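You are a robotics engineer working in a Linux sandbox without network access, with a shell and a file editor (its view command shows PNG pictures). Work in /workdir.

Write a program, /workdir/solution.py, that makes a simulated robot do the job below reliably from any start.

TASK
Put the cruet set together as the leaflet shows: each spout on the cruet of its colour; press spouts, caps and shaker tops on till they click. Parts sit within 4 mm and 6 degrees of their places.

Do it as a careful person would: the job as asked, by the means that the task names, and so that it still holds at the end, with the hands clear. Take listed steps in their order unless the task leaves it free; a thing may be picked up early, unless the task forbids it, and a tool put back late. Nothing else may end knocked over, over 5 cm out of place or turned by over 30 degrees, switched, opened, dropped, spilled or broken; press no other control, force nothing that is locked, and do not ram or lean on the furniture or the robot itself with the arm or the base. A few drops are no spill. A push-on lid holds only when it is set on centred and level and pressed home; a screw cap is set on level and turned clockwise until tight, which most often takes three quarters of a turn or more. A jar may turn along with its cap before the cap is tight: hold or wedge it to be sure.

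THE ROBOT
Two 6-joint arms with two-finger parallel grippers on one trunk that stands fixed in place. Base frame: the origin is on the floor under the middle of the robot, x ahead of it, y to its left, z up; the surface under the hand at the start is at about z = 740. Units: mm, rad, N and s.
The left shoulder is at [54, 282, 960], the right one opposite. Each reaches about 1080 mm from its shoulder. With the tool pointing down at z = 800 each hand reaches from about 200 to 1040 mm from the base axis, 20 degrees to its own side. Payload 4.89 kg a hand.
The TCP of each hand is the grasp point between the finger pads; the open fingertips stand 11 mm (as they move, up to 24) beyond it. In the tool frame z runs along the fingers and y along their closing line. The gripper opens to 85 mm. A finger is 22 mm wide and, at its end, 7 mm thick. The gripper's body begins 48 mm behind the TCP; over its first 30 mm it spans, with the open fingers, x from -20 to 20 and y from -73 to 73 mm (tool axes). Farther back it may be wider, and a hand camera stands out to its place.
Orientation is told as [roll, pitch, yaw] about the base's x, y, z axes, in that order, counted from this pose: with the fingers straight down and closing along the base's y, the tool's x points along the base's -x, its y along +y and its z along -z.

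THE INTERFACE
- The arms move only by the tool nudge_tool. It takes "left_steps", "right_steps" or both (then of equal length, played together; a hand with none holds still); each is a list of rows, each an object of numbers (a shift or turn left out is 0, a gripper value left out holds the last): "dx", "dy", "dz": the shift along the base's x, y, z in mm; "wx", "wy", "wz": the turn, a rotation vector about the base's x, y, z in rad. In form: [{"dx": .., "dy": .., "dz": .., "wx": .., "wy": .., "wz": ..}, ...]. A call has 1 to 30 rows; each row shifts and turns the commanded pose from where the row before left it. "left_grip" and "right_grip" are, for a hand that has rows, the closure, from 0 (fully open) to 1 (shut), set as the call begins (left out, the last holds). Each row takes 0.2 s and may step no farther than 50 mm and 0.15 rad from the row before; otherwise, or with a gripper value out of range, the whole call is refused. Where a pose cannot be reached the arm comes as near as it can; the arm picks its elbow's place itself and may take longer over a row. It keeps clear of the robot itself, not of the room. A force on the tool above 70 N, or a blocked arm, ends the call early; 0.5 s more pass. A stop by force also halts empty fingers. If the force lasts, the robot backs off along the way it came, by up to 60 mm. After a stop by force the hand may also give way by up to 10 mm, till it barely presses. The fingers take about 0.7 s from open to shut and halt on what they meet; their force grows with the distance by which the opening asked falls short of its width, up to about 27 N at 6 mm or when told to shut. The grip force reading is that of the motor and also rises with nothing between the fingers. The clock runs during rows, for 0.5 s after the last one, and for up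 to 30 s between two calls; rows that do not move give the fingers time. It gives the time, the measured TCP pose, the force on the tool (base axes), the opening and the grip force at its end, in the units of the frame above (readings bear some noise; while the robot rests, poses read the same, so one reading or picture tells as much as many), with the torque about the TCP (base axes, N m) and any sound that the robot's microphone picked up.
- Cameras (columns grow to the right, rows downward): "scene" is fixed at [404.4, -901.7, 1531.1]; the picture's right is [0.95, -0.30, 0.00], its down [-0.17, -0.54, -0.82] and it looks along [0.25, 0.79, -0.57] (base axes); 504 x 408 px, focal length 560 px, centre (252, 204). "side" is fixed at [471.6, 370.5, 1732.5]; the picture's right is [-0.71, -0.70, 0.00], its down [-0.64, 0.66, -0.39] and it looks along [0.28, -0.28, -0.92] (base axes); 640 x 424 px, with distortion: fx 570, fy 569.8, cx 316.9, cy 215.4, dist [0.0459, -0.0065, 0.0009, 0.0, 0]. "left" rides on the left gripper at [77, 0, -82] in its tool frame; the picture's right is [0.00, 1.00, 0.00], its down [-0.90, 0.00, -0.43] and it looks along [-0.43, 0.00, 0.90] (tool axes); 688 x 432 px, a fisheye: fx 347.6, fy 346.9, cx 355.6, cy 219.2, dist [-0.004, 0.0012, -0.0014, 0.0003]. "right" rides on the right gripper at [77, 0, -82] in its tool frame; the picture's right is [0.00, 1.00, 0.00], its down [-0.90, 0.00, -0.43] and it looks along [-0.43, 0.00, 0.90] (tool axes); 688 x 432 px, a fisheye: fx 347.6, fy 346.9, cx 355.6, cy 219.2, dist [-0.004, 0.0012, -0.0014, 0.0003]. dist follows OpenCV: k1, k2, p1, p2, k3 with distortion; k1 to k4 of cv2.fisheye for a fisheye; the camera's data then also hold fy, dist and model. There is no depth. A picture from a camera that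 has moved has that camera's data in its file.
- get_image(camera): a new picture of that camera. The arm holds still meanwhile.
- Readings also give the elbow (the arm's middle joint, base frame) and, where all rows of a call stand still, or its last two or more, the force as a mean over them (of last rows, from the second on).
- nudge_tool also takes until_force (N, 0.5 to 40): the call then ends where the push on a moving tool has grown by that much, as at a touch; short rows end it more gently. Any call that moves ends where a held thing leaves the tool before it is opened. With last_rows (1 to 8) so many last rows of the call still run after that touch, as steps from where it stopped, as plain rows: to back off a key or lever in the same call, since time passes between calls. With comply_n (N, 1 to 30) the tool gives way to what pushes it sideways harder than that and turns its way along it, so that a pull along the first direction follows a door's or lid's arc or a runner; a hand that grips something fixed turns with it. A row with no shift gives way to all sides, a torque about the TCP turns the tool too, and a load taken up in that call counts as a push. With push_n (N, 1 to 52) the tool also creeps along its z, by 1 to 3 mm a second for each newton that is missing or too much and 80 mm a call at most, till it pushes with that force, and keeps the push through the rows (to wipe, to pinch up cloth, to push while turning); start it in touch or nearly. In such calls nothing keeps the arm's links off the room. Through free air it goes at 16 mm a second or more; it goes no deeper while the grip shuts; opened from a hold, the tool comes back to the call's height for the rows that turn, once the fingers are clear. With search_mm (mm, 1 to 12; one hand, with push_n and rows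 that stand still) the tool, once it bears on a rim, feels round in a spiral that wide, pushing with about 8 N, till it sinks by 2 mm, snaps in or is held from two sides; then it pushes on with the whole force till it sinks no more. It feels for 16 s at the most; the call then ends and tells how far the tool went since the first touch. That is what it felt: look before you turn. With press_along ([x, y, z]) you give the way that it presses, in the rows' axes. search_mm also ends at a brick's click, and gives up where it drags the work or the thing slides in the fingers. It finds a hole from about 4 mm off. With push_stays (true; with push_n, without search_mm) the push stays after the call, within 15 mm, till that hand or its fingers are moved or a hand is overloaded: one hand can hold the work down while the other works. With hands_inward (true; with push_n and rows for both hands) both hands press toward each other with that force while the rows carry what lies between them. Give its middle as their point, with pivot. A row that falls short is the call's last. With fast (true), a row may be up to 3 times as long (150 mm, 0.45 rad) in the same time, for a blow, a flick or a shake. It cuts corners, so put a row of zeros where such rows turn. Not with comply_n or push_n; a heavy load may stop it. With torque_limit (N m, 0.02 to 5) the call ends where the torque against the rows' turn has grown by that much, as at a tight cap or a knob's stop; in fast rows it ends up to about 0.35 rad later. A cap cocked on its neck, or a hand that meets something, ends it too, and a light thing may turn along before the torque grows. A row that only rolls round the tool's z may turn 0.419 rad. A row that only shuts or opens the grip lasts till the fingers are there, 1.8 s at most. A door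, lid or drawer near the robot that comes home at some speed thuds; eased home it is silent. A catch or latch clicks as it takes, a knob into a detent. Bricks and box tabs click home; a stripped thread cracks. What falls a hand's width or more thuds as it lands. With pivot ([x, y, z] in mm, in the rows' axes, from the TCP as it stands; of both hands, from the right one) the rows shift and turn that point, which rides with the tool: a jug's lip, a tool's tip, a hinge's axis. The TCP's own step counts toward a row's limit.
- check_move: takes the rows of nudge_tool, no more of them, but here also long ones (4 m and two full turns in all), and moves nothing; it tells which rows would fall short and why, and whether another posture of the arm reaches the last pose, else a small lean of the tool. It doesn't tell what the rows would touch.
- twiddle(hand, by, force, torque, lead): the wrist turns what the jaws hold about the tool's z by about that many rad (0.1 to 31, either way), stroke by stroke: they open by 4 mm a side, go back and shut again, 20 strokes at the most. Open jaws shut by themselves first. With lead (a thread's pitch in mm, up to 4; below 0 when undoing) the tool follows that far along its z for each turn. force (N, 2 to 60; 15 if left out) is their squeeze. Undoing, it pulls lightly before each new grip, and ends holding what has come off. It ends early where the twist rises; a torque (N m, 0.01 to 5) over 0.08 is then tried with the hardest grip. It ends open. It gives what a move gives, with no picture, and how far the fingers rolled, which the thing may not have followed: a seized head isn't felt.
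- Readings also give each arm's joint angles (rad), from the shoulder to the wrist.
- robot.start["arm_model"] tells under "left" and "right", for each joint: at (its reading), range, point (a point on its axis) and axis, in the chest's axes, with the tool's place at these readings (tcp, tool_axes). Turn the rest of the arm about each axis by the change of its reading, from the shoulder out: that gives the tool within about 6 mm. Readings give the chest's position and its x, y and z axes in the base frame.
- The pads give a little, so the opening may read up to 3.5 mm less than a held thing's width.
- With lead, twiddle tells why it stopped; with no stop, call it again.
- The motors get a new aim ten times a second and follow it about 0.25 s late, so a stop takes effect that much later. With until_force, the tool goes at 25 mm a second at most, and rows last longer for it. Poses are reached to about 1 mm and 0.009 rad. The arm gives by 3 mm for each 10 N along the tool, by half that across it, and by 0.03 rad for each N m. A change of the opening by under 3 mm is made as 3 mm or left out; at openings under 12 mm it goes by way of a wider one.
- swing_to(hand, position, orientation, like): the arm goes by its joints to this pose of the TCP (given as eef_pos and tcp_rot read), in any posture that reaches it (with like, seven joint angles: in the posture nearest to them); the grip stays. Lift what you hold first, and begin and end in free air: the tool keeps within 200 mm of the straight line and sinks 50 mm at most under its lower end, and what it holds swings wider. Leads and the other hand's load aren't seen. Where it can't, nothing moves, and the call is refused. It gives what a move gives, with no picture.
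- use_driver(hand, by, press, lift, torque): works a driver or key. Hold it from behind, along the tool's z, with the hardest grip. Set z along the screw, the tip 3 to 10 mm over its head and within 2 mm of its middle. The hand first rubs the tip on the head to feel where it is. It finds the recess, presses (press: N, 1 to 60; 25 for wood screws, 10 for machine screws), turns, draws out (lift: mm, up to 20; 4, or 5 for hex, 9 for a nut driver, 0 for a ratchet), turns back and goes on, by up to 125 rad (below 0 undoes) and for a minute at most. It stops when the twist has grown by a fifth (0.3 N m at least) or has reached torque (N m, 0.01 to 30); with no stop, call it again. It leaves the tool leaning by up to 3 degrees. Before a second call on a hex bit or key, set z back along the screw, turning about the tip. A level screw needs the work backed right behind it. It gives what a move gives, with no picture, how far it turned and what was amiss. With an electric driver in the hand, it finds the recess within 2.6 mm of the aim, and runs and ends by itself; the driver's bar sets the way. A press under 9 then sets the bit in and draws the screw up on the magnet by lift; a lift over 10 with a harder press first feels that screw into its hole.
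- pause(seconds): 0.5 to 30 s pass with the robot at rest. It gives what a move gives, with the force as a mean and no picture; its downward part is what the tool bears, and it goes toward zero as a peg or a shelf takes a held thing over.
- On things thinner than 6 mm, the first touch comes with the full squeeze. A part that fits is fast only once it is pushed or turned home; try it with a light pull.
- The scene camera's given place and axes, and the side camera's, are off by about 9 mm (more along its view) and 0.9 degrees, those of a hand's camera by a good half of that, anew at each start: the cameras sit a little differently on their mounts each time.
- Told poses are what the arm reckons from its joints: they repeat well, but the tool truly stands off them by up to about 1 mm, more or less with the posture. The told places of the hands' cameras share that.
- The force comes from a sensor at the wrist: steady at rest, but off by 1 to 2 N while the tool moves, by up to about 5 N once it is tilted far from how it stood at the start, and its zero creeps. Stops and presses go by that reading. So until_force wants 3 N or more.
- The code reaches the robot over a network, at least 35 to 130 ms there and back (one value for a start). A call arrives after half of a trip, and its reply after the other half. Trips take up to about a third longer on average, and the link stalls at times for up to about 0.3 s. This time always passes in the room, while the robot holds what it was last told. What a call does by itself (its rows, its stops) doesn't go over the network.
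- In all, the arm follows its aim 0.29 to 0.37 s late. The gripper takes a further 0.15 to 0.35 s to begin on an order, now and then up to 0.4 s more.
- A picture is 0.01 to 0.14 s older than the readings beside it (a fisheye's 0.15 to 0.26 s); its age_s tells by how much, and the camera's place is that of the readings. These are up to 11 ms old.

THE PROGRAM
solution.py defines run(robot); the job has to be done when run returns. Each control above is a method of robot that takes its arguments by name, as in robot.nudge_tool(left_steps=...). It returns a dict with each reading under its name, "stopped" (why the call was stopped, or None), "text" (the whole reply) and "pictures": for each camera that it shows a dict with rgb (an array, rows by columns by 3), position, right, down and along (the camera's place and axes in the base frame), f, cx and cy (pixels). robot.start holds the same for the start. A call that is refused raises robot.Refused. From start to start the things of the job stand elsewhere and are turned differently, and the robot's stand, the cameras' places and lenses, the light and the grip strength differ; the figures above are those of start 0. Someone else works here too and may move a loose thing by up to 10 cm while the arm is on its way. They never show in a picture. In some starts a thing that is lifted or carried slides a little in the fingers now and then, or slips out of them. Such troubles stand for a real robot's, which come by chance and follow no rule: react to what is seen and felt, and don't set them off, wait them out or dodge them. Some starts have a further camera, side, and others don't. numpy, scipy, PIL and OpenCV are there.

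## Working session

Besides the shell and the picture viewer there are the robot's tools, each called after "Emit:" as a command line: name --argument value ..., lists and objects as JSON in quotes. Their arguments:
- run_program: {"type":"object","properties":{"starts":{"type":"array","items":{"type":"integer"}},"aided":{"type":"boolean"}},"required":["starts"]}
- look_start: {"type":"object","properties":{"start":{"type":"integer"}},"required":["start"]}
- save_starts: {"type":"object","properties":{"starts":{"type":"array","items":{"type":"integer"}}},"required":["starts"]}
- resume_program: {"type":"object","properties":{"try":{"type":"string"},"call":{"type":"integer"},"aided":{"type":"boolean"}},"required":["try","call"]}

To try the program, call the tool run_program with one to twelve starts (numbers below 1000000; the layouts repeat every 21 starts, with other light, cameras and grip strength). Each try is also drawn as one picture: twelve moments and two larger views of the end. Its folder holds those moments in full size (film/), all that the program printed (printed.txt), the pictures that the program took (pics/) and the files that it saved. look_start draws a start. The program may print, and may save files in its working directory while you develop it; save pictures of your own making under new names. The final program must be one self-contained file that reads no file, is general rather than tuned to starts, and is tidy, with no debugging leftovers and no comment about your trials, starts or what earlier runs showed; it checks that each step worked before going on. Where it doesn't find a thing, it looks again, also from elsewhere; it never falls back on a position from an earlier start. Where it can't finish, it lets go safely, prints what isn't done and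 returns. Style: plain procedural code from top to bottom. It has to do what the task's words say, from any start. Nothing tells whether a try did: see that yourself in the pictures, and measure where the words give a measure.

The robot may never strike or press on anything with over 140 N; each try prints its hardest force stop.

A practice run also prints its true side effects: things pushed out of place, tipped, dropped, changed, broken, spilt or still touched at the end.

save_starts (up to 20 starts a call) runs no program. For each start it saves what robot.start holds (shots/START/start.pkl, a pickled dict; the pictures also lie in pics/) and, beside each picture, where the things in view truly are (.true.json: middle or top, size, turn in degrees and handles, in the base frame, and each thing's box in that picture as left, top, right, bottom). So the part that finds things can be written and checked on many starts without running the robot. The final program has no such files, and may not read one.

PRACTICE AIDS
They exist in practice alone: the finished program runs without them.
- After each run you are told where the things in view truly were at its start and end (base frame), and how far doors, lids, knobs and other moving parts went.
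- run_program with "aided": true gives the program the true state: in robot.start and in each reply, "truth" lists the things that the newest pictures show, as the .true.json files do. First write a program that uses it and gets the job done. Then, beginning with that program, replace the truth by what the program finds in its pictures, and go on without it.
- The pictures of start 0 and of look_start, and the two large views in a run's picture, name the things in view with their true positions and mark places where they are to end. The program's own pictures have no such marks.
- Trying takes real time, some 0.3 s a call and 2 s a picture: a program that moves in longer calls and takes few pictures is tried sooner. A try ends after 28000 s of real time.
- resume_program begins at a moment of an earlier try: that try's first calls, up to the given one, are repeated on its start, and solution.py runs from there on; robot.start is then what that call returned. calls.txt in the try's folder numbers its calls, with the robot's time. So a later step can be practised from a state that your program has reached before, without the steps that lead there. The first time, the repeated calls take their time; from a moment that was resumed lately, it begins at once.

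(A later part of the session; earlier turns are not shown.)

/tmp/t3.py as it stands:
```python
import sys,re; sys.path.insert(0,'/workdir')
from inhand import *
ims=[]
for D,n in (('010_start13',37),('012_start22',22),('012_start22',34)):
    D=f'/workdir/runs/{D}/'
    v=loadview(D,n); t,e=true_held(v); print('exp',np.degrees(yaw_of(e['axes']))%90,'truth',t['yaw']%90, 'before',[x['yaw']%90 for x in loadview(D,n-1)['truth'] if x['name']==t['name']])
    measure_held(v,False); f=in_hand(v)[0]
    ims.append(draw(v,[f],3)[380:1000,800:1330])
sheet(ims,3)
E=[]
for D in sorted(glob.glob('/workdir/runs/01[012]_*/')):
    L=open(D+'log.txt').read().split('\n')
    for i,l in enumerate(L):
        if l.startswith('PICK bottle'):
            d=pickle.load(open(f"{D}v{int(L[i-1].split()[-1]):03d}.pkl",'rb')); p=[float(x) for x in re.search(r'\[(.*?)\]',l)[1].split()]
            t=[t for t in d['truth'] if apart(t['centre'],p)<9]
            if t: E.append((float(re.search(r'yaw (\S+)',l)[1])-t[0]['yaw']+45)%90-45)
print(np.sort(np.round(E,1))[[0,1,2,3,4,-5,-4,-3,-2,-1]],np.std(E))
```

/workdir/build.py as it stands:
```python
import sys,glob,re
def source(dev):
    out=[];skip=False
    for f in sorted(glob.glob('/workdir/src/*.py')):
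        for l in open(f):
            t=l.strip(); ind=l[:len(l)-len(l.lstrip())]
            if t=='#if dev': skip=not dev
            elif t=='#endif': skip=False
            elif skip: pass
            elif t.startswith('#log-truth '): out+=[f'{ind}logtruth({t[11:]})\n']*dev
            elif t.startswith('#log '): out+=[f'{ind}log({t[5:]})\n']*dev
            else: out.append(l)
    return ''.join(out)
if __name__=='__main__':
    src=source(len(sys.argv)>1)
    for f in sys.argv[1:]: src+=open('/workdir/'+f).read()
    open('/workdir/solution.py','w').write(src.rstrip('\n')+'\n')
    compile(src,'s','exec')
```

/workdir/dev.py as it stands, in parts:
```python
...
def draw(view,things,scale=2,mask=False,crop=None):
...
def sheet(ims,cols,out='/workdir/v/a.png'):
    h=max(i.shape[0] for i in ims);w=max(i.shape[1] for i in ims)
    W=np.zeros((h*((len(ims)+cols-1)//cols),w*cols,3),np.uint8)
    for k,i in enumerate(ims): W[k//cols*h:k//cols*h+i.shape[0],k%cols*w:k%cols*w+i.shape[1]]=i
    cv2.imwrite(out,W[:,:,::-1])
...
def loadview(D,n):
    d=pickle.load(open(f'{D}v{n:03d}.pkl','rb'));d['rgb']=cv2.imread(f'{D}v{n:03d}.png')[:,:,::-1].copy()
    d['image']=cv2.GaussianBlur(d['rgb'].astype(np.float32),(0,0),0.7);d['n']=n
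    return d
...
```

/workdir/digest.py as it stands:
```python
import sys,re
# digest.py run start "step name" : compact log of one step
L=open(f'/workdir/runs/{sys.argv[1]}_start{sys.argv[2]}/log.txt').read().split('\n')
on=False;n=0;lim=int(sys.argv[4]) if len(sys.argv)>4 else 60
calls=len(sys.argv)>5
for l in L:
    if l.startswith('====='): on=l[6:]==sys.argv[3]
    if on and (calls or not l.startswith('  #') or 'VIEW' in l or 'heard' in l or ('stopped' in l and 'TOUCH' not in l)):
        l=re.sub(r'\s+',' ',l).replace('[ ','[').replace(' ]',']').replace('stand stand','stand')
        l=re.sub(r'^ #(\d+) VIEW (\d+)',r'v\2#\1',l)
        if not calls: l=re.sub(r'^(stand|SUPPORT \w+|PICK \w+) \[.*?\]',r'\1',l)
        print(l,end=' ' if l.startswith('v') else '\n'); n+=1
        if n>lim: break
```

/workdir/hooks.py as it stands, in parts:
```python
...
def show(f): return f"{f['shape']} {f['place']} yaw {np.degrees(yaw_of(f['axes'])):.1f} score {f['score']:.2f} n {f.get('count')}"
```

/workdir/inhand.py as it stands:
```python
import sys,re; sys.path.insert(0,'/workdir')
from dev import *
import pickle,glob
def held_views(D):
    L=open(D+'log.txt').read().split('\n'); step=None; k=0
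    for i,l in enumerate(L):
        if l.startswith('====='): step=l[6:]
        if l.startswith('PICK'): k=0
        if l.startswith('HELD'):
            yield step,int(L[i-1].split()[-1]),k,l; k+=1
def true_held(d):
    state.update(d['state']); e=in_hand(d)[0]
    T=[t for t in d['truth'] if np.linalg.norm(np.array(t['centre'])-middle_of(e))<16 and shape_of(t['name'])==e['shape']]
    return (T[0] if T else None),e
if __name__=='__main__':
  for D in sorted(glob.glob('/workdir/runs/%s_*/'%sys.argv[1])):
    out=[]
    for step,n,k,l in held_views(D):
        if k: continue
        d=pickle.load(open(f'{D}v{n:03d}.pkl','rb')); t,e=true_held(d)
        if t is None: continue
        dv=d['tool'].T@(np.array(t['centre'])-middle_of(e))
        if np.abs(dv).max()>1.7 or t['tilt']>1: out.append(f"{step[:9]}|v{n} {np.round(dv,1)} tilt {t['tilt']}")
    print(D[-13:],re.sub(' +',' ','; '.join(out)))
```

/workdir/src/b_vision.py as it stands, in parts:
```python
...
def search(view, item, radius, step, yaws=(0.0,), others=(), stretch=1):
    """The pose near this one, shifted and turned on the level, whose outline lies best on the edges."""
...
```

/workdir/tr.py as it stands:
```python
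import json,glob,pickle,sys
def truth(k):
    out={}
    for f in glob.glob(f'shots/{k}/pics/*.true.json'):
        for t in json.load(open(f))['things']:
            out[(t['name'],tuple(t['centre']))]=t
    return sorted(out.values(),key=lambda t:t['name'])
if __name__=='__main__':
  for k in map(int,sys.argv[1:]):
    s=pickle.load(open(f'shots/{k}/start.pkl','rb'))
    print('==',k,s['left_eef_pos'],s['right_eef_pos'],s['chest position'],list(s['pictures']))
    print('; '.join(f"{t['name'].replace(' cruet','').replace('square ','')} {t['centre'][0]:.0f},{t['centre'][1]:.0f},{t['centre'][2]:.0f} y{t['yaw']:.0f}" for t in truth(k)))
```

```bash
cd /workdir && python3 digest.py 013 48 "short divider 2" 40 calls; python3 digest.py 013 48 "short divider 1" 20
```

```text
===== short divider 2
PLAN {'yaw': 3.14, 'pitch': 0.3, 'along': 0, 'turn': 3.14, 'cost': 3.92}
 #43 t=88.1 n=19 d=[107.3 329.9 -19.1] {'left_grip': 0.74} p=[950.7,329.7,827.3] F=[0.2,0.4,0.4] w=22.1 
v15#44 PICK short [987.31 295.85 744.68] yaw 41.5 score 0.41 n 136 [-1.47 -0.71 0.]
 #45 t=89.9 n=5 d=[31.4 -38.4 -14.] p=[982.0,290.5,813.0] F=[-0.3,0.8,-0.1] w=22.1 
 #46 t=91.6 n=5 d=[-0.1 0.3 -20.9] {'until_force': 8} p=[982.5,290.8,792.4] F=[0.2,0.7,0.0] w=22.1 
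 #47 t=93.1 n=1 d=[0. 0. 0.] {'left_grip': 1.0} p=[982.5,290.7,792.5] F=[0.2,0.7,0.1] w=5.9 
 #48 t=94.4 n=3 d=[0. 0. 14.] p=[982.5,290.9,806.6] F=[0.4,0.4,-0.5] w=5.9 
 #50 t=104.8 n=45 d=[-103.1 -248.4 40.3] p=[879.7,43.3,846.6] F=[-0.7,0.0,0.2] w=5.9 
v16#51 HELD 0.31 n 105 [0.37 -0.18 -0.11] yaw 0.09
stand [862.87 18.7 740.68] yaw 42.9 score 0.50 n 398 [-0.22 0.27 0.]
 #52 t=106.5 n=4 d=[-0.9 0.3 -7.] p=[878.6,43.4,839.8] F=[-0.3,0.0,-0.1] w=5.9 
 #53 t=109.8 n=13 d=[-0.1 -0.1 -44.1] {'until_force': 4} p=[878.6,42.8,803.1] F=[-0.1,-0.5,0.9] w=5.9 stopped in row 13: TOUCH
TOUCH short divider 2 2.5 [0.12 -0.51 2.49]
 TRUTH short divider [883.0, 37.0, 769.0] 133.0 tilt 0 off [-1.08 0.57 2.99]
PRESS 0.0 5.5 False
 #54 t=110.7 n=1 d=[0. 0. -3.5] p=[878.6,42.7,803.0] F=[-0.9,0.2,5.5] w=5.9 
PRESS 4.6 5.4 False
 #55 t=111.6 n=1 d=[0. 0. -3.] p=[878.7,42.8,803.0] F=[-2.5,0.6,10.8] w=5.9 
PRESS 9.9 5.4 False
 #56 t=112.5 n=1 d=[0. 0. 5.9] p=[878.1,42.9,803.0] F=[-0.5,0.3,2.8] w=5.9 
 #57 t=114.2 n=1 d=[0. 0. 0.] {'left_grip': 0.84} p=[878.1,42.6,802.2] F=[-0.2,-0.2,0.7] w=14.0 
 #58 t=116.1 n=6 d=[0. 0. 48.] p=[878.1,42.7,851.0] F=[0.1,0.7,0.0] w=14.0 
v17#59 stand [862.73 18.53 740.68] yaw 43.0 score 0.46 n 415 [-0.14 -0.17 0.]
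RESULT short divider 2 short [882.74 38.29 752.68] yaw -47.0 score 0.36 n 184 [-0.63 0.52 0.]
 #60 t=117.5 n=3 d=[5.5 -5.5 0.] {'left_grip': 1.0} p=[883.6,37.6,850.9] F=[-0.4,-0.7,0.5] w=0.0 
 #61 t=119.2 n=5 d=[0.1 -0.2 -35.] p=[883.8,37.7,815.3] F=[0.1,0.0,1.0] w=0.0 
PRESS 0.0 10.4 False
 #62 t=120.3 n=2 d=[0. 0. -6.] p=[883.9,37.8,809.8] F=[0.3,0.0,1.2] w=0.0 
PRESS 0.2 4.9 False
 #63 t=121.4 n=2 d=[0. 0. -5.9] p=[883.9,37.8,809.6] F=[-2.0,3.2,10.4] w=0.0 
PRESS 9.4 4.7 False
 #64 t=122.3 n=1 d=[0. 0. -3.] p=[883.9,37.8,809.6] F=[-3.0,3.0,15.3] w=0.0 
PRESS 14.3 4.7 False
 #65 t=123.2 n=1 d=[0. 0. 8.1] p=[883.8,37.0,809.6] F=[-0.8,0.8,3.2] w=0.0 
PRESSED False -3.3
 #66 t=124.0 n=1 d=[0. 0. 28.8] p=[883.6,37.4,836.4] F=[-0.3,-0.2,-0.1] w=0.0 
 #67 t=125.3 n=3 d=[0. 0. 0.] {'left_grip': 1.0} p=[883.7,37.3,837.2] F=[0.1,-0.3,-0.3] w=0.0 
===== short divider 1
PLAN {'yaw': 0.00, 'pitch': 0, 'along': 0, 'turn': 3.14, 'cost': 0.55}
v12#31 PICK short yaw 41.4 score 0.41 n 153 [-0.91 -0.41 0.]
v13#37 HELD 0.40 n 112 [-0.04 0.31 0.37] yaw 0.09
stand yaw 43.0 score 0.49 n 565 [0.32 -0.25 0.]
TOUCH short divider 1 0.4 [0.14 0.42 0.37]
 TRUTH short divider [842.0, -1.0, 769.0] 133.0 tilt 0 off [-0.01 -1.02 1.05]
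v14#42 stand yaw 43.0 score 0.46 n 575 [-0.01 0.07 0.]
RESULT short divider 1 short [842.94 -0.68 752.68] yaw -47.2 score 0.28 n 192 [0.34 0.04 0.]
```

```bash
cd /workdir && python3 digest.py 013 37 "yellow bottle" 40 calls | grep -v "cand" ; python3 digest.py 013 37 "red bottle" 60 calls | grep -v cand
```

```text
===== yellow bottle
 #182 t=312.9 n=9 d=[-254.5 -54.1 66.3] {'left_grip': 0.0} p=[443.6,41.0,953.6] F=[1.0,0.3,0.3] w=84.9 
v43#183  #184 t=315.9 n=11 d=[48.7 11.7 -4.4] {'left_grip': 0.0} p=[492.3,53.3,949.5] F=[-0.3,-0.4,0.0] w=84.9 
LOOSE red bottle [633.73 -29.87 740.64] yaw 41.9 score 0.18 n 245 [0.96 -0.14 -0.03]
LOOSE red spout [518.98 9.8 744.64] yaw 0.0 score 0.35 n 161 [1.18 -0.13 -0.33]
LOOSE yellow spout [448.38 -107.26 744.64] yaw 0.0 score 0.34 n 162 [0.28 -1.12 0.18]
LOOSE brown spout [460.49 -27.16 744.64] yaw 0.0 score 0.31 n 161 [0.39 -0.25 -0.63]
===== red bottle
PLAN {'yaw': 5.50, 'pitch': 0, 'along': 0, 'turn': 4.71, 'cost': 0.22}
 #222 t=390.2 n=9 d=[-184.4 -74.3 -13.7] {'left_grip': 0.45} p=[630.0,-25.3,873.6] F=[0.8,-0.2,0.3] w=46.8 
v57#223 PICK bottle [630.64 -28.26 740.64] yaw 46.7 score 0.36 n 226 [0.21 -3.14 0.]
 #224 t=391.7 n=3 d=[0.5 -3. -13.8] p=[631.1,-28.3,859.7] F=[0.3,0.1,0.2] w=46.8 
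 #225 t=393.8 n=6 d=[-0.3 0. -28.8] {'until_force': 8} p=[630.4,-28.5,831.5] F=[0.6,0.2,0.0] w=46.8 
 #226 t=396.1 n=1 d=[0. 0. 0.] {'left_grip': 1.0} p=[630.4,-28.5,831.6] F=[0.1,0.5,3.3] w=33.5 
 #227 t=397.4 n=3 d=[0. 0. 14.] p=[630.9,-27.9,845.1] F=[0.4,0.2,-2.1] w=33.5 
LOST bottle [739. 133.4 890.1]
 #228 t=400.7 n=13 d=[108.5 161.3 44.6] p=[739.0,133.4,890.1] F=[0.9,-0.2,-1.6] w=27.9 
 #229 t=402.4 n=5 d=[-8.3 2. 63.3] {'left_grip': 0.0} p=[730.5,135.2,952.9] F=[0.6,-0.1,0.4] w=85.2 
v58#230  #231 t=405.5 n=11 d=[42.9 26.3 -4.4] {'left_grip': 0.0} p=[774.0,161.9,949.0] F=[0.0,-0.1,0.5] w=85.2 
LOOSE yellow spout [448.42 -106.83 744.64] yaw 0.0 score 0.32 n 161 [0.27 -0.95 0.2]
LOOSE red spout [519.35 10.82 744.64] yaw 0.0 score 0.22 n 162 [1.17 -0.11 -0.34]
LOOSE brown spout [460.54 -26.73 744.64] yaw 0.0 score 0.17 n 161 [0.36 -0.23 -0.6]
LOOSE blue spout [560.24 50.94 744.64] yaw 0.0 score 0.28 n 164 [-0.37 0.43 -0.22]
 #233 t=412.5 n=17 d=[-327.4 -118.1 5.] {'left_grip': 0.0} p=[446.7,44.0,954.9] F=[1.4,0.0,0.0] w=85.2 
v60#234  #235 t=415.5 n=11 d=[48.4 -13.1 -5.2] {'left_grip': 0.0} p=[494.0,31.4,949.7] F=[0.2,-0.2,0.1] w=85.2 
```

```bash
cd /workdir && awk '/===== yellow bottle/,/===== red bottle/' runs/013_start37/log.txt | grep -v "cand" | cut -c1-170 | sed -n 8,50p; echo; python3 digest.py 013 49 "short divider 1" 30 calls | grep -v cand | cut -c1-170
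```

```text
LOOSE yellow spout [ 448.38 -107.26  744.64] yaw 0.0 score 0.34 n 162 [ 0.28 -1.12  0.18]
LOOSE brown spout [460.49 -27.16 744.64] yaw 0.0 score 0.31 n 161 [ 0.39 -0.25 -0.63]
LOOSE blue spout [560.24  50.94 744.64] yaw 0.0 score 0.28 n 164 [-0.37  0.43 -0.22]
  #186 t=322.3 n=13 d=[257.7  25.3   4.4] {'left_grip': 0.0} p=[750.1,77.8,953.2] F=[0.8,-0.3,0.2] w=84.9 
  #187 VIEW 45
  #188 t=325.3 n=11 d=[47.4  0.5 -4.2] {'left_grip': 0.0} p=[797.1,79.0,949.6] F=[-0.3,0.1,0.6] w=84.9 
  #189 VIEW 46
LOOSE red bottle [628.14 -30.15 740.64] yaw 44.5 score 0.38 n 241 [ 1.04 -0.17 -0.01]
LOOSE red spout [518.98   9.8  744.64] yaw 0.0 score 0.35 n 161 [ 1.18 -0.13 -0.33]
LOOSE yellow spout [ 448.38 -107.26  744.64] yaw 0.0 score 0.34 n 162 [ 0.28 -1.12  0.18]
LOOSE brown spout [460.49 -27.16 744.64] yaw 0.0 score 0.31 n 161 [ 0.39 -0.25 -0.63]
LOOSE blue spout [560.24  50.94 744.64] yaw 0.0 score 0.28 n 164 [-0.37  0.43 -0.22]
  #190 t=331.5 n=13 d=[ 11.5 192.5   4.4] {'left_grip': 0.0} p=[808.0,270.6,953.6] F=[0.6,-0.5,-0.3] w=84.9 
  #191 VIEW 47
  #192 t=334.5 n=11 d=[ 40.2 -10.8  -4.4] {'left_grip': 0.0} p=[848.7,260.4,949.5] F=[0.5,0.2,0.4] w=84.9 
  #193 VIEW 48
LOOSE red bottle [628.14 -30.15 740.64] yaw 44.5 score 0.38 n 241 [ 1.04 -0.17 -0.01]
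LOOSE red spout [518.98   9.8  744.64] yaw 0.0 score 0.35 n 161 [ 1.18 -0.13 -0.33]
LOOSE yellow spout [ 448.38 -107.26  744.64] yaw 0.0 score 0.34 n 162 [ 0.28 -1.12  0.18]
LOOSE brown spout [460.49 -27.16 744.64] yaw 0.0 score 0.31 n 161 [ 0.39 -0.25 -0.63]
LOOSE blue spout [560.24  50.94 744.64] yaw 0.0 score 0.28 n 164 [-0.37  0.43 -0.22]
  #194 t=340.9 n=13 d=[-157.1 -375.2    4.4] {'left_grip': 0.0} p=[691.0,-114.7,953.3] F=[0.7,0.1,0.2] w=84.9 
  #195 VIEW 49
  #196 t=344.0 n=11 d=[35.  22.2 -4.2] {'left_grip': 0.0} p=[726.7,-92.3,949.8] F=[0.1,-0.4,0.1] w=84.9 
  #197 VIEW 50
LOOSE yellow bottle [ 571.91 -199.69  740.64] yaw 42.9 score 0.41 n 261 [ 0.29 -1.02  0.27]
LOOSE red bottle [629.14 -26.76 740.64] yaw 44.8 score 0.40 n 243 [ 1.1  -0.15 -0.14]
LOOSE red spout [519.29  10.69 744.64] yaw 0.0 score 0.17 n 161 [ 1.01 -0.08 -0.25]
LOOSE yellow spout [ 448.38 -107.26  744.64] yaw 0.0 score 0.34 n 162 [ 0.28 -1.12  0.18]
LOOSE brown spout [460.49 -27.16 744.64] yaw 0.0 score 0.31 n 161 [ 0.39 -0.25 -0.63]
LOOSE blue spout [560.24  50.94 744.64] yaw 0.0 score 0.28 n 164 [-0.37  0.43 -0.22]
PLAN {'yaw': 5.50, 'pitch': 0, 'along': 0, 'turn': 4.71, 'cost': 0.22}
  #198 t=349.3 n=9 d=[-154.6 -107.3  -75.6] {'left_grip': 0.45} p=[572.1,-200.0,874.0] F=[0.8,-0.5,0.3] w=46.8 
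  #199 VIEW 51
PICK bottle [ 573.33 -197.94  740.64] yaw 44.8 score 0.30 n 247 [1.42 1.74 0.  ]
  #200 t=350.9 n=3 d=[  1.3   1.9 -14. ]  p=[573.7,-197.6,859.7] F=[0.4,-0.4,0.2] w=46.8 
  #201 t=352.9 n=6 d=[ -0.2  -0.2 -28.8] {'until_force': 8} p=[573.2,-198.3,831.2] F=[0.6,-0.2,0.4] w=46.8 
  #202 t=354.9 n=1 d=[0. 0. 0.] {'left_grip': 1.0} p=[573.2,-198.3,831.3] F=[0.9,-0.7,0.3] w=33.5 
  #203 t=356.2 n=3 d=[ 0.  0. 14.]  p=[573.2,-197.9,845.1] F=[0.6,-0.4,-2.2] w=33.5 
LOST bottle [ 595.8 -174.6  950.1]
  #204 t=357.6 n=16 d=[240.6 247.1  44.3]  p=[595.8,-174.6,950.1] F=[0.4,-0.3,-0.1] w=0.0 stopped in row 4: the held thing left the tool; the commanded pose is now the me
  #205 t=360.1 n=9 d=[-6.6  5.2  3.1] {'left_grip': 0.0} p=[589.3,-169.3,953.0] F=[0.8,-0.3,0.1] w=85.2 
  #206 VIEW 52

===== short divider 1
PLAN {'yaw': 0.00, 'pitch': 0, 'along': 0, 'turn': 3.14, 'cost': 0.77}
 #30 t=63.2 n=10 d=[80.8 -56.6 13.1] {'left_grip': 0.74} p=[875.2,473.1,823.9] F=[0.4,-0.3,0.4] w=22.9 
v12#31 PICK short [915.15 444. 743.26] yaw 54.4 score 0.47 n 160 [-1.61 0.22 0.]
 #32 t=65.1 n=5 d=[39.7 -28.9 -14.1] p=[914.8,444.2,809.7] F=[0.0,-0.3,0.2] w=22.9 
 #33 t=66.8 n=5 d=[0.2 -0.1 -21.] {'until_force': 8} p=[914.6,444.3,788.4] F=[0.2,-0.4,0.5] w=22.9 
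 #34 t=68.3 n=1 d=[0. 0. 0.] {'left_grip': 1.0} p=[914.6,444.3,788.5] F=[0.2,-0.3,0.3] w=6.0 
LOST short [914.4 444.1 802.5]
 #35 t=69.8 n=3 d=[0. 0. 14.] p=[914.4,444.1,802.5] F=[0.8,-0.4,-0.5] w=0.0 stopped in row 3: the held thing left the tool; the commanded pose is now the measured one
PLAN {'yaw': 0.00, 'pitch': 0, 'along': 0, 'turn': 3.14, 'cost': 0.77}
 #36 t=72.1 n=8 d=[6.4 -3.2 21.2] {'left_grip': 0.74} p=[920.8,440.6,823.9] F=[0.6,-0.1,0.1] w=22.1 
v13#37 PICK short [959.85 412.05 743.26] yaw 54.4 score 0.48 n 159 [-1.76 0.04 0.]
 #38 t=73.9 n=5 d=[39. -28.7 -14.1] p=[959.4,412.1,809.3] F=[0.2,-0.1,0.2] w=22.1 
 #39 t=75.7 n=5 d=[0.3 -0. -20.8] {'until_force': 8} p=[960.2,412.0,789.4] F=[0.6,0.0,0.4] w=22.1 
 #40 t=77.0 n=1 d=[0. 0. 0.] {'left_grip': 1.0} p=[960.2,411.9,789.4] F=[0.3,0.1,0.2] w=6.0 
 #41 t=78.2 n=3 d=[0. 0. 14.] p=[960.1,411.9,802.9] F=[0.4,-0.8,-0.5] w=6.0 
 #42 t=84.0 n=25 d=[-180.2 -290. 40.7] p=[779.7,121.5,844.1] F=[0.6,-0.3,0.0] w=6.0 
v14#43 HELD 0.49 n 104 [0.3 -0.12 -0.06] yaw -0.15
stand [804.36 135.1 739.26] yaw 28.3 score 0.51 n 605 [0.1 -0.35 0.]
 #44 t=85.7 n=4 d=[0. 0.3 -7.4] p=[779.4,121.6,836.7] F=[0.3,-0.1,0.0] w=6.0 
 #45 t=89.0 n=13 d=[0.2 0.3 -44.1] {'until_force': 4} p=[779.7,121.8,797.3] F=[0.3,0.0,1.1] w=6.0 stopped in row 13: TOUCH
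TOUCH short divider 1 -0.2 [-0.02 -0.26 -0.16]
 TRUTH short divider [781.0, 122.0, 769.0] 119.0 tilt 0 off [-0.28 1.22 -0.89]
 #46 t=90.3 n=1 d=[0. 0. 0.] {'left_grip': 0.84} p=[779.7,121.8,797.3] F=[0.6,-0.1,0.3] w=14.0 
 #47 t=92.2 n=6 d=[0. 0. 48.] p=[779.9,121.9,845.1] F=[0.2,-0.4,-0.5] w=14.0 
v15#48 stand [804.3 135.33 739.26] yaw 28.4 score 0.50 n 611 [-0.06 0.22 0.]
RESULT short divider 1 short [779.72 123.07 751.26] yaw -61.6 score 0.36 n 192 [-0. 1.26 0.]
```

```bash
cd /workdir && awk '/===== yellow bottle/,/===== red bottle/' runs/013_start37/log.txt | grep -v "cand" | cut -c1-170 | sed -n 50,80p | grep -v spout; sed -n '1,/===== short divider 1/p' runs/013_start37/log.txt | grep -v "^  #" | cut -c1-150 | grep -v "cand \(cap\|top\|short\|long\|spout\)" | head -50; python3 tr.py 16 | head -20
```

```text
  #206 VIEW 52
  #207 t=363.2 n=11 d=[49.9  4.9 -4.4] {'left_grip': 0.0} p=[639.0,-164.0,948.1] F=[0.5,-0.2,0.3] w=85.2 
  #208 VIEW 53
LOOSE yellow bottle [ 571.95 -206.78  740.64] yaw 45.3 score 0.40 n 264 [ 0.28 -1.01  0.21]
LOOSE red bottle [630.43 -25.12 740.64] yaw 44.8 score 0.40 n 163 [ 1.11 -0.15 -0.22]
PLAN {'yaw': 5.50, 'pitch': 0, 'along': 0, 'turn': 4.71, 'cost': 0.23}
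  #209 t=368.2 n=8 d=[-67.1 -42.6 -74.4] {'left_grip': 0.45} p=[571.7,-207.0,873.4] F=[0.7,-0.2,0.3] w=47.1 
  #210 VIEW 54
PICK bottle [ 572.92 -205.67  740.64] yaw 39.0 score 0.32 n 250 [0.97 1.11 0.  ]
  #211 t=369.7 n=3 d=[  1.1   1.2 -13.7]  p=[573.1,-205.5,859.9] F=[1.1,-0.2,0.0] w=47.1 
  #212 t=371.8 n=6 d=[ -0.1  -0.1 -29. ] {'until_force': 8} p=[573.3,-205.5,831.0] F=[0.2,0.0,0.3] w=47.1 
  #213 t=373.7 n=1 d=[0. 0. 0.] {'left_grip': 1.0} p=[573.3,-205.5,831.1] F=[0.4,0.2,0.3] w=33.5 
  #214 t=375.0 n=3 d=[ 0.  0. 14.]  p=[573.2,-205.6,845.1] F=[0.3,0.0,-2.1] w=33.5 
  #215 t=378.9 n=16 d=[241.5 254.8  44.1]  p=[814.9,49.3,889.2] F=[0.7,0.1,-1.6] w=33.5 
  #216 VIEW 55
HELD 0.39 n 199 [ 1.18 -0.02 -3.02] [-0.   0.2 -3.9]
stand stand [755.81  72.44 740.64] yaw 131.6 score 0.46 n 206 [-0.13  0.08  0.  ]
  #217 t=380.7 n=4 d=[  0.4  -0.2 -10.1]  p=[815.2,49.2,879.0] F=[0.5,-0.1,-1.7] w=33.5 
  #218 t=384.1 n=13 d=[ -0.1  -0.1 -44. ] {'until_force': 4} p=[814.6,49.1,839.3] F=[0.5,0.0,-1.7] w=33.5 stopped in row 13: TOUCH
TOUCH yellow bottle -0.8 [-0.5   0.05 -0.78]
   TRUTH yellow patis cruet [813.0, 49.0, 796.0] -139.0 tilt 0 off [ 0.31 -0.41 -0.14]
  #219 t=385.5 n=1 d=[0. 0. 0.] {'left_grip': 0.51} p=[814.6,49.2,839.6] F=[0.6,-0.3,0.3] w=41.5 
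  #220 t=387.4 n=6 d=[ 0.  0. 48.]  p=[814.9,49.3,887.9] F=[0.5,-0.4,-0.5] w=41.5 
  #221 VIEW 56
stand stand [755.66  72.54 740.64] yaw 131.6 score 0.49 n 234 [-0.15  0.1   0.  ]
RESULT yellow bottle bottle [813.18  49.26 752.64] yaw 41.6 score 0.39 n 198 [-0.76  0.08  0.  ]
===== red bottle
guess stand [748.08  72.89 740.77] yaw 131.3 score 0.42 n 649
mount [-0.25  6.26  0.75] [-0.09  0.26 -0.2 ] stand [755.78  72.47 740.64] yaw 131.6 score 0.42 n 649 0.14263686832870243 0.405605673789978
trays? [('tray [965.32 331.83 740.64] yaw 56.3 score 0.37 n 582', array([ 0.05, -0.06, -0.02], dtype=float32)), ('tray [556.7  -69.05 740.64] yaw 45.2
  cand bottle [574.4  -87.34 740.64] yaw 44.9 score 0.34 n 170 [ 0.08 -0.09  0.6 ] True
  cand bottle [576.25 -87.96 740.64] yaw 41.5 score 0.30 n 240 [ 0.08 -0.09  0.61] False
  cand bottle [ 516.56 -134.34  740.64] yaw 38.2 score 0.30 n 239 [ 0.05 -0.05 -0.59] True
  cand bottle [633.35 -29.3  740.64] yaw 41.1 score 0.19 n 245 [ 0.94 -0.16 -0.  ] True
  cand bottle [ 632.02 -144.2   740.64] yaw 41.9 score 0.15 n 247 [-0.19  0.31  0.02] True
  cand bottle [ 621.4  -132.18  740.64] yaw 37.8 score 0.11 n 250 [-0.25  0.31 -0.02] True
  cand bottle [ 618.66 -129.87  740.64] yaw 50.8 score 0.10 n 259 [-0.24  0.33  0.01] True
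  cand bottle [560.86   8.7  744.64] yaw 6.5 score 0.02 n 258 [-0.2  -0.06  0.07] True
  cand bottle [532.29  46.97 744.64] yaw 67.1 score 0.01 n 271 [-0.3   0.13 -0.15] True
  cand bottle [458.67 -10.62 744.64] yaw 15.0 score 0.01 n 230 [-0.2  -0.06 -0.17] True
  cand bottle [526.23 -82.59 744.64] yaw 67.3 score -0.01 n 256 [-0.11 -0.06 -0.23] False
  cand bottle [514.01  56.71 744.64] yaw 66.0 score -0.02 n 261 [-0.29  0.01 -0.03] True
  cand bottle [501.32  16.58 744.64] yaw 67.1 score -0.02 n 230 [-0.11 -0.04 -0.12] True
  cand bottle [448.61 -70.76 744.64] yaw 88.6 score -0.02 n 242 [-0.23 -0.25 -0.19] True
  cand bottle [484.01  26.97 744.64] yaw 59.9 score -0.03 n 238 [-0.24 -0.05 -0.  ] True
  cand bottle [ 576.4  -138.72  740.64] yaw -0.3 score -0.03 n 260 [-0.18 -0.08 -0.41] False
  cand bottle [429.58 -62.61 744.64] yaw 20.2 score -0.04 n 227 [-0.23 -0.18 -0.07] True
  cand bottle [523.3  -85.4  744.64] yaw 66.6 score -0.04 n 261 [-0.13 -0.05 -0.51] False
  cand bottle [441.25  -1.49 744.64] yaw 29.2 score -0.04 n 241 [-0.25 -0.06 -0.08] True
  cand bottle [497.22 -77.95 744.64] yaw 14.7 score -0.05 n 238 [-0.26 -0.05 -0.49] True
  cand bottle [608.52 -77.41 740.64] yaw 68.1 score -0.06 n 274 [-0.05 -0.04 -0.15] False
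  cand bottle [601.45 -33.82 740.64] yaw 7.2 score -0.11 n 222 [ 0.74 -0.12 -0.15] False
LOOSE white bottle [574.4  -87.34 740.64] yaw 44.9 score 0.34 n 170 [ 0.08 -0.09  0.6 ]
LOOSE black bottle [ 516.56 -134.34  740.64] yaw 38.2 score 0.30 n 239 [ 0.05 -0.05 -0.59]
LOOSE red bottle [633.35 -29.3  740.64] yaw 41.1 score 0.19 n 245 [ 0.94 -0.16 -0.  ]
LOOSE brown spout [460.45 -27.38 744.64] yaw 0.0 score 0.34 n 164 [ 0.39 -0.25 -0.63]
LOOSE red spout [519.26  10.28 744.64] yaw 0.0 score 0.32 n 161 [ 1.19 -0.13 -0.32]
LOOSE yellow spout [ 448.4  -107.24  744.64] yaw 0.0 score 0.29 n 162 [ 0.28 -1.12  0.16]
LOOSE blue spout [560.41  51.05 744.64] yaw 0.0 score 0.27 n 163 [-0.37  0.44 -0.23]
LOOSE None long [1057.25  271.41  744.64] yaw 56.1 score 0.38 n 215 None
LOOSE None short [1011.67  302.16  744.64] yaw 56.0 score 0.33 n 194 None
LOOSE None short [965.78 332.33 744.64] yaw 56.1 score 0.22 n 185 None
LOOSE None top [896.88 330.13 744.64] yaw 0.0 score 0.39 n 126 [ 0.02 -0.04  0.13]
LOOSE None top [941.75 396.88 744.64] yaw 0.0 score 0.30 n 143 [ 0.03 -0.03 -0.04]
LOOSE None cap [833.98 330.27 744.64] yaw 0.0 score 0.48 n 56 [ 0.06 -0.06  0.78]
LOOSE None cap [862.05 372.29 744.64] yaw 0.0 score 0.43 n 56 [ 0.05 -0.05  0.71]
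LOOSE None cap [889.91 413.51 744.64] yaw 0.0 score 0.36 n 65 [ 0.06 -0.06  0.69]
LOOSE None cap [917.77 455.12 744.64] yaw 0.0 score 0.33 n 65 [ 0.04 -0.04  0.65]
SLIDE 110 [41.59 26.29 42.36 36.35 36.61 14.66  9.53 29.35 19.04 17.44 17.45  9.11 17.22 16.38]
===== short divider 1
== 16 [522.5, 203.0, 1093.9] [520.1, -209.4, 1025.5] [-0.1, -0.0, 960.0] ['scene', 'right', 'left', 'side']
blue spout 560,51,760 y-135; blue vinegar 629,-142,788 y-135; brown spout 460,-28,760 y151; brown soy 686,-85,788 y-135; long divider 1058,271,761 y-124; marble stand 756,72,763 y132; red ketchup 629,-28,788 y-135; short divider 966,332,761 y-124; short divider 1012,301,761 y-124; pepper shaker 515,-132,788 y40; salt shaker 573,-85,788 y-135; white spout cap 918,454,752 y-124; white spout cap 890,413,752 y-124; white spout cap 862,371,752 y-124; yellow spout 448,-108,760 y-75; yellow patis 573,-198,788 y-135
```

View /workdir/runs/013_start37/film.png

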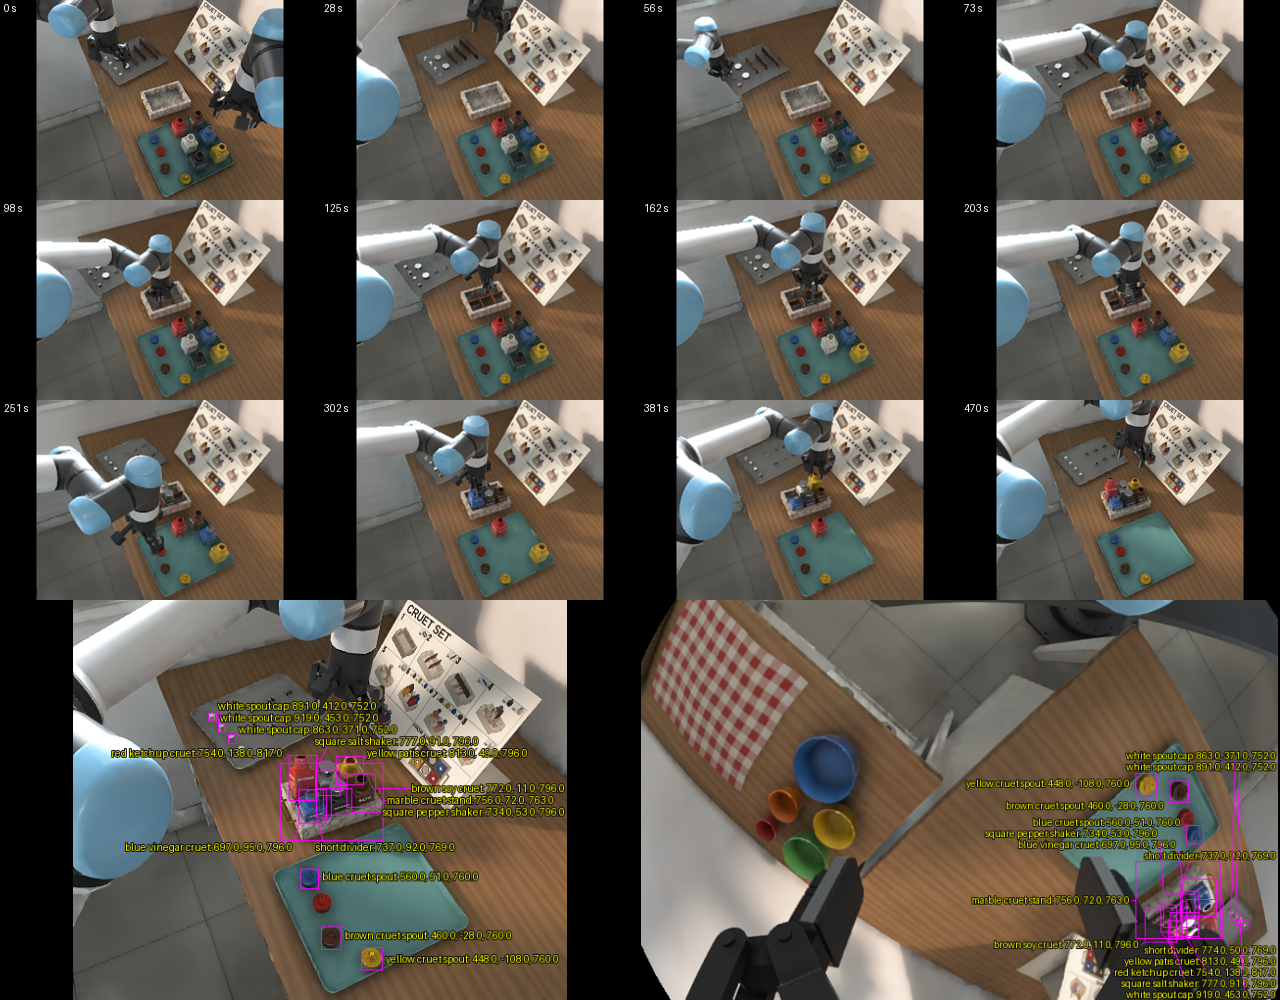

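```bash
cd /workdir && grep "trays?" runs/013_start37/log.txt | sed 's/dtype=float32//g; s/array//g' | cut -c1-900; cat > /tmp/a.py <<'E'
from dev import *
D='runs/013_start37/'
v=loadview(D,7); v2=loadview(D,10)
for k,t in v2['state']['trays'].items(): print(k,show(t))
sheet([draw(v,list(v2['state']['trays'].values()),1.5)],1)
E
PYTHONPATH=. python3 /tmp/a.py
```

```text
trays? [('tray [965.32 331.83 740.64] yaw 56.3 score 0.37 n 582', ([ 0.05, -0.06, -0.02], )), ('tray [556.7  -69.05 740.64] yaw 45.2 score 0.31 n 530', ([-0.01, -0.24, -0.23], )), ('tray [450.75  36.44 740.64] yaw 45.7 score 0.33 n 315', ([-0.24, -0.08,  0.15], ))]Traceback (most recent call last):
  File "/tmp/a.py", line 1, in <module>
    from dev import *
  File "/workdir/dev.py", line 1, in <module>
    import glob,pickle,json,os,numpy as np,cv2
ModuleNotFoundError: No module named 'cv2'
```

View /workdir/v/a.png

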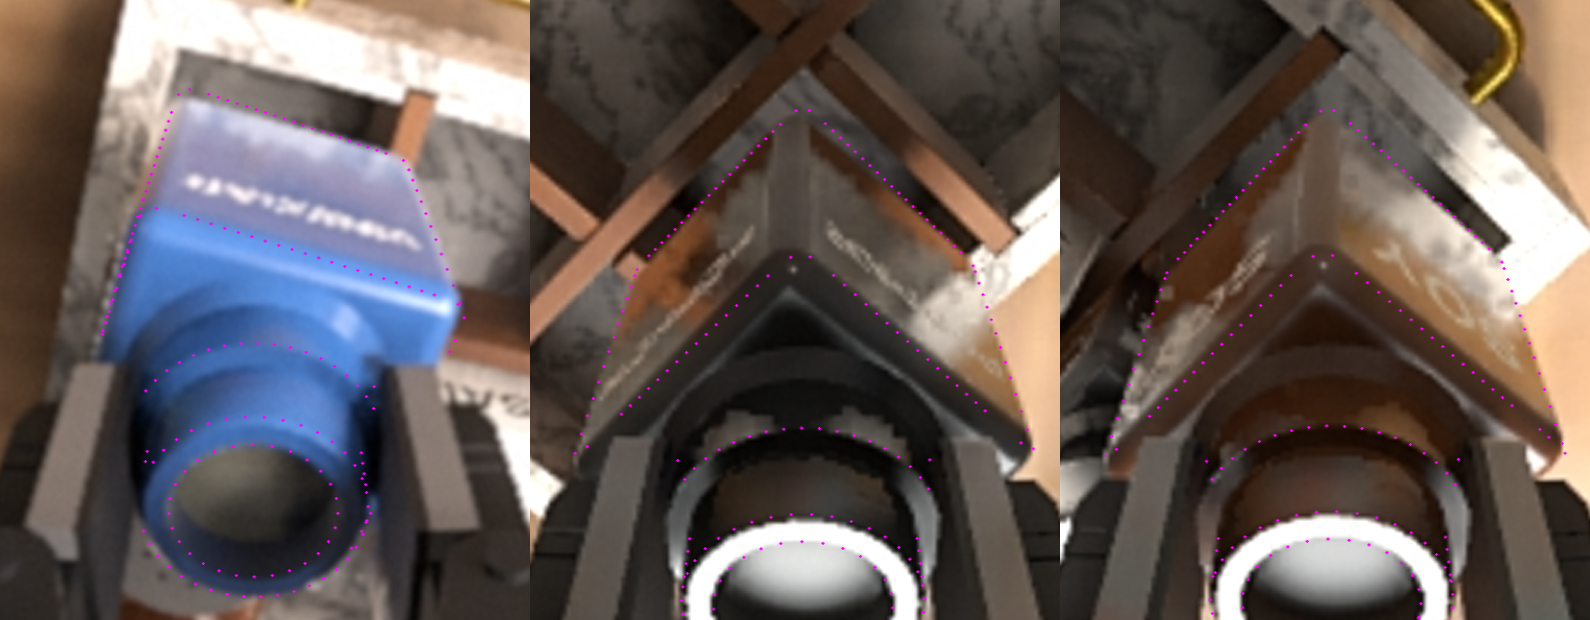

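```bash
cd /workdir && cp /tmp/a.py t3.py && python3 t3.py
```

```text
teal tray [450.75  36.44 740.64] yaw 45.7 score 0.33 n 315
grey tray [965.32 331.83 740.64] yaw 56.3 score 0.37 n 582
```

View /workdir/v/a.png

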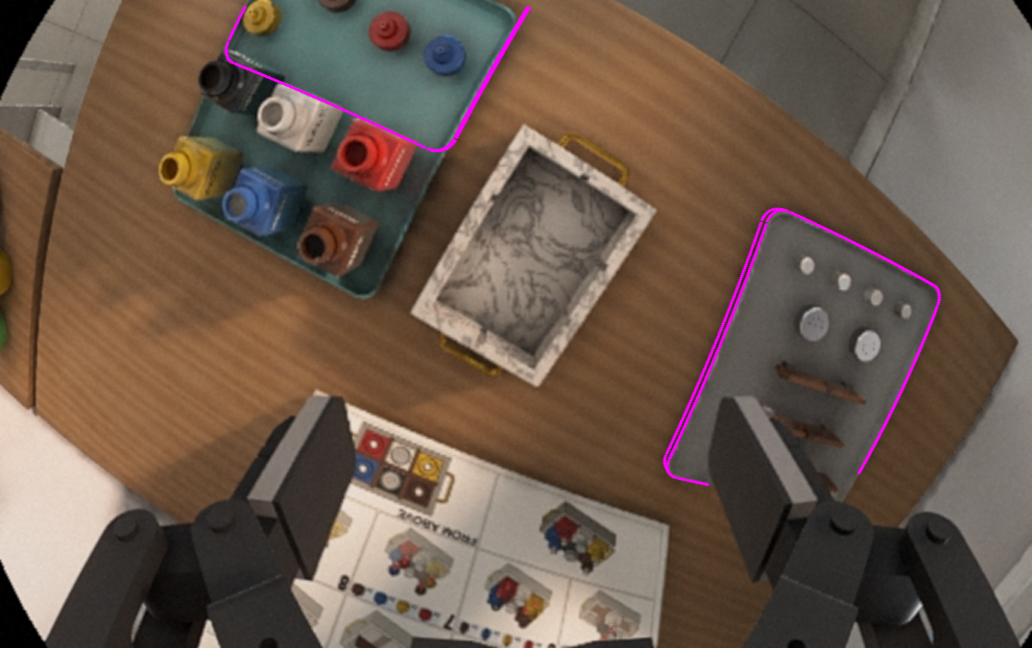

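```bash
cd /workdir && python3 digest.py 013 35 "short divider 1" 22 | cut -c1-150 | grep -v "cand\|^stand"; python3 digest.py 013 47 "long divider" 22| cut -c1-150| grep -v "cand\|^stand"; python3 digest.py 013 49 "long divider" 22| cut -c1-150| grep -v "cand\|^stand"; cat inhand.py
```

```text
===== short divider 1
PLAN {'yaw': 0.00, 'pitch': 0, 'along': 0, 'turn': 3.14, 'cost': 0.22}
v12#25 PICK short yaw 83.9 score 0.22 n 164 [-0.84 -2.56 0.]
v13#31 HELD 0.20 n 80 [-1.45 0.46 -0.13] yaw -0.06
TOUCH short divider 1 33.2 [0.3 0.6 33.17]
 TRUTH short divider [514.0, 555.0, 803.0] -115.0 tilt 1 off [-4.22 -1.29 -0.73]
LEVEL [0.46 0.23 -0.43]
v14#38 HELD 0.19 n 86 [-2.5 -0.05 -0.06] yaw -0.35
TOUCH short divider 1 33.4 [0.35 -0.2 33.44]
 TRUTH short divider [515.0, 557.0, 802.0] -115.0 tilt 1 off [-6.88 -0.86 0.55]
LEVEL [0.3 0.6 -0.16]
v15#45 HELD 0.19 n 83 [-1.7 0. -0.09] yaw 0.05
TOUCH short divider 1 33.4 [-0.03 0.39 33.41]
 TRUTH short divider [516.0, 559.0, 802.0] -115.0 tilt 1 off [-8.41 -1.42 0.52]
LEVEL [0.33 0.04 -0.19]
v16#52 
===== long divider
PLAN {'yaw': 3.14, 'pitch': 0.3, 'along': 0, 'turn': 0.00, 'cost': 2.31}
v19#65 PICK long yaw 47.7 score 0.55 n 174 [3.14 -2.03 0.]
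v20#71 HELD 0.43 n 103 [0.21 -0.14 -0.05] yaw 0.26
TOUCH long divider 33.2 [0.09 -0.04 33.15]
 TRUTH long divider [840.0, 172.0, 802.0] -16.0 tilt 0 off [-0.57 -0.39 -0.13]
LEVEL [-0.38 -0.19 -0.05]
v21#78 HELD 0.42 n 104 [0.5 -0.04 0.] yaw 0.04
TOUCH long divider 33.0 [0.59 0.16 33.]
 TRUTH long divider [841.0, 172.0, 802.0] -16.0 tilt 1 off [-0.71 -0.48 -0.35]
LEVEL [-0.49 0.11 -0.2]
v22#85 HELD 0.43 n 106 [0.33 -0.06 -0.01] yaw 0.07
TOUCH long divider 32.8 [-0.1 0.15 32.79]
 TRUTH long divider [840.0, 172.0, 802.0] -16.0 tilt 1 off [-1.26 -0.63 -0.73]
LEVEL [-0.63 -0.12 -0.01]
v23#92 
===== long divider
PLAN {'yaw': 3.14, 'pitch': 0.3, 'along': 0, 'turn': 0.00, 'cost': 1.84}
v22#74 PICK long yaw 54.4 score 0.56 n 172 [0.41 0.56 0.]
v23#80 HELD 0.46 n 140 [0.93 0.21 0.08] yaw -0.08
TOUCH long divider 32.6 [-0.32 -0.28 32.58]
 TRUTH long divider [804.0, 135.0, 801.0] -151.0 tilt 1 off [0.23 0.48 -0.1]
LEVEL [0.56 -0.72 0.18]
v24#87 HELD 0.45 n 144 [-0.34 -0.01 0.07] yaw -0.05
TOUCH long divider 31.8 [-0.14 -0.27 31.77]
 TRUTH long divider [804.0, 135.0, 801.0] -152.0 tilt 1 off [0.42 0.18 -0.91]
LEVEL [0.57 -0.4 -0.03]
v25#94 HELD 0.45 n 143 [1.75 0.02 0.21] yaw 0.07
TOUCH long divider 30.8 [-0.22 0.38 30.81]
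 TRUTH long divider [803.0, 135.0, 800.0] -151.0 tilt 4 off [-1.19 0.36 -1.4]
LEVEL [0.41 -0.41 -0.49]
v26#101 
import sys,re; sys.path.insert(0,'/workdir')
from dev import *
import pickle,glob
def held_views(D):
    L=open(D+'log.txt').read().split('\n'); step=None; k=0
    for i,l in enumerate(L):
        if l.startswith('====='): step=l[6:]
        if l.startswith('PICK'): k=0
        if l.startswith('HELD'):
            yield step,int(L[i-1].split()[-1]),k,l; k+=1
def true_held(d):
    state.update(d['state']); e=in_hand(d)[0]
    T=[t for t in d['truth'] if np.linalg.norm(np.array(t['centre'])-middle_of(e))<16 and shape_of(t['name'])==e['shape']]
    return (T[0] if T else None),e
if __name__=='__main__':
  for D in sorted(glob.glob('/workdir/runs/%s_*/'%sys.argv[1])):
    out=[]
    for step,n,k,l in held_views(D):
        if k: continue
        d=pickle.load(open(f'{D}v{n:03d}.pkl','rb')); t,e=true_held(d)
        if t is None: continue
        dv=d['tool'].T@(np.array(t['centre'])-middle_of(e))
        if np.abs(dv).max()>1.7 or t['tilt']>1: out.append(f"{step[:9]}|v{n} {np.round(dv,1)} tilt {t['tilt']}")
    print(D[-13:],re.sub(' +',' ','; '.join(out)))
```

```bash
cd /workdir && sed -n 70,76p runs/013_start47/calls.txt | cut -c1-600; awk '/===== long divider/,/===== black/' runs/013_start47/log.txt | grep -v cand | cut -c1-150 | sed -n '9,16p;78,110p' | grep -v "^  #"
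```

```text
70 138.3 s nudge_tool
71 138.4 s get_image
72 140.0 s nudge_tool
73 141.4 s nudge_tool
74 142.3 s nudge_tool
75 143.9 s nudge_tool
76 146.7 s nudge_tool
HELD 0.43 n 103 [ 0.21 -0.14 -0.05] yaw 0.26
stand stand [839.48 172.66 739.88] yaw 164.5 score 0.36 n 356 [-0.33  0.35  0.  ]
TOUCH long divider 33.2 [ 0.09 -0.04 33.15]
LEVEL [-0.93 -0.1  -0.28]
PLAN {'yaw': 3.14, 'pitch': 0.15, 'along': 0, 'turn': 0.00, 'cost': 1.54}
PICK long [995.46 417.55 743.88] yaw 47.8 score 0.53 n 177 [ 0.11 -1.87  0.  ]
HELD 0.38 n 106 [-0.21 -0.19  0.04] yaw 0.22
stand stand [839.66 172.35 739.88] yaw 164.5 score 0.41 n 366 [ 0.26 -0.05  0.  ]
TOUCH long divider 0.0 [0.27 0.58 0.04]
   TRUTH marble cruet stand [839.0, 172.0, 763.0] 164.0 tilt 0 off [-0.32 -1.14  5.95]
   TRUTH long divider [839.0, 172.0, 769.0] -16.0 tilt 0 off [ 0.59 -1.14  0.02]
stand stand [839.54 172.49 739.88] yaw 164.5 score 0.51 n 407 [-0.12  0.14  0.  ]
RESULT long divider long [840.24 172.76 751.88] yaw 164.7 score 0.51 n 176 [0.58 0.42 0.  ]
```

```bash
cd /workdir && head -30 exp4.py; cat > /tmp/b.py <<'E'
import glob,re,collections
R=collections.defaultdict(list)
for D in sorted(glob.glob('runs/01[023]_*/')):
    L=open(D+'log.txt').read().split('\n'); name='';cur=None
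    for l in L:
        if l.startswith('====='): name=l[6:]
        if 'divider' in name:
            if l.startswith('PLAN'):
                m=re.search(r"'pitch': (\S+), 'along': (\S+),",l); cur=[]; R[(name.split()[0],m[1],m[2])].append(cur)
            if l.startswith('TOUCH'): cur.append(round(float(l.split('[')[0].split()[-1])))
for k in sorted(R): print(k,' '.join('/'.join(map(str,c)) for c in R[k]))
E
python3 /tmp/b.py
```

```text
def settle(view,c):
    return max((fit(view,search(view,dict(c,place=c['place']+UP*l),10,2,(-.03,0,.03)),[5,5,5,0,0,.05]) for l in (-12,0,12)),key=lambda t:t['score'])
def run(robot):
    state.update(robot=robot,reply=robot.start,mount=np.zeros(6),clear=900.)
    take_hand('right'); move((np.array([330.,-420,1150]),tool_axes(0)))
    take_hand('left')
    c=robot.start['pictures']['scene']; p=np.array(c['position']); a=np.array(c['along']); aim=p+a*(TABLE-p[2])/a[2]
    v=look_at(aim,450)
    cs=[settle(v,c) for c in spot(v,'stand',aim,330,4)]; [log(show(c)) for c in cs]
    stand=max(cs,key=lambda t:t['score']); stand['place'][2]=TABLE
    views=[look_at(stand['place']+40*UP,d,yaw,pitch) for yaw,pitch,d in ((0,0,230),(-1.8,0,200),(-.6,-.35,210),(.6,.35,210),(1.8,0,200))]
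    state['mount'],stand,res=fit_mount(views,stand)
    log('mount',state['mount'][:3],np.degrees(state['mount'][3:]),show(stand),res); logtruth('stand')
    v=look_at(stand['place'],480)
    cs=[measure(v,c,8,yaws=(-.02,0,.02)) for c in spot(v,'tray',stand['place'],420,8)]
    for c in cs: c['shade']=shade_of(v,c)[0]; log(show(c),c['shade'])
    cs=[c for c in cs if apart(c['place'],stand['place'])>180]
    teal=max(cs,key=lambda c:c['score']+(c['shade'][1]>1.15*c['shade'][0]))
    grey=max([c for c in cs if apart(c['place'],teal['place'])>350],key=lambda c:c['score'])
    for t in (grey,teal):
        log('TRAY',show(t))
        look_at(t['place'],300,0,0); look_at(t['place'],300,0.9,.3)
    print(res)
('long', '0', '-54') 0
('long', '0', '0') 3/3 0 0 0 5 0 0
('long', '0.15', '0') 0 0 0
('long', '0.3', '0') 36/0 33/33/33/33/33/33 33/32/31/32/33/32 0
('long', '0.45', '-54') 0 8/33/13/10/11/10 0 -1
('long', '0.45', '0') 32/0 0 0 0
('short', '0', '0') -3 0 0 0 0 0 0 0 0 0 0 0 0 33/33/33/34/34/34  0 0 0 0 0 0 0 0 0 0 0 0 11/0 0  0 38/0 0 0
('short', '0.15', '0') 0 0 0 0 0 0
('short', '0.3', '0') 0 0 0 -1 2
```

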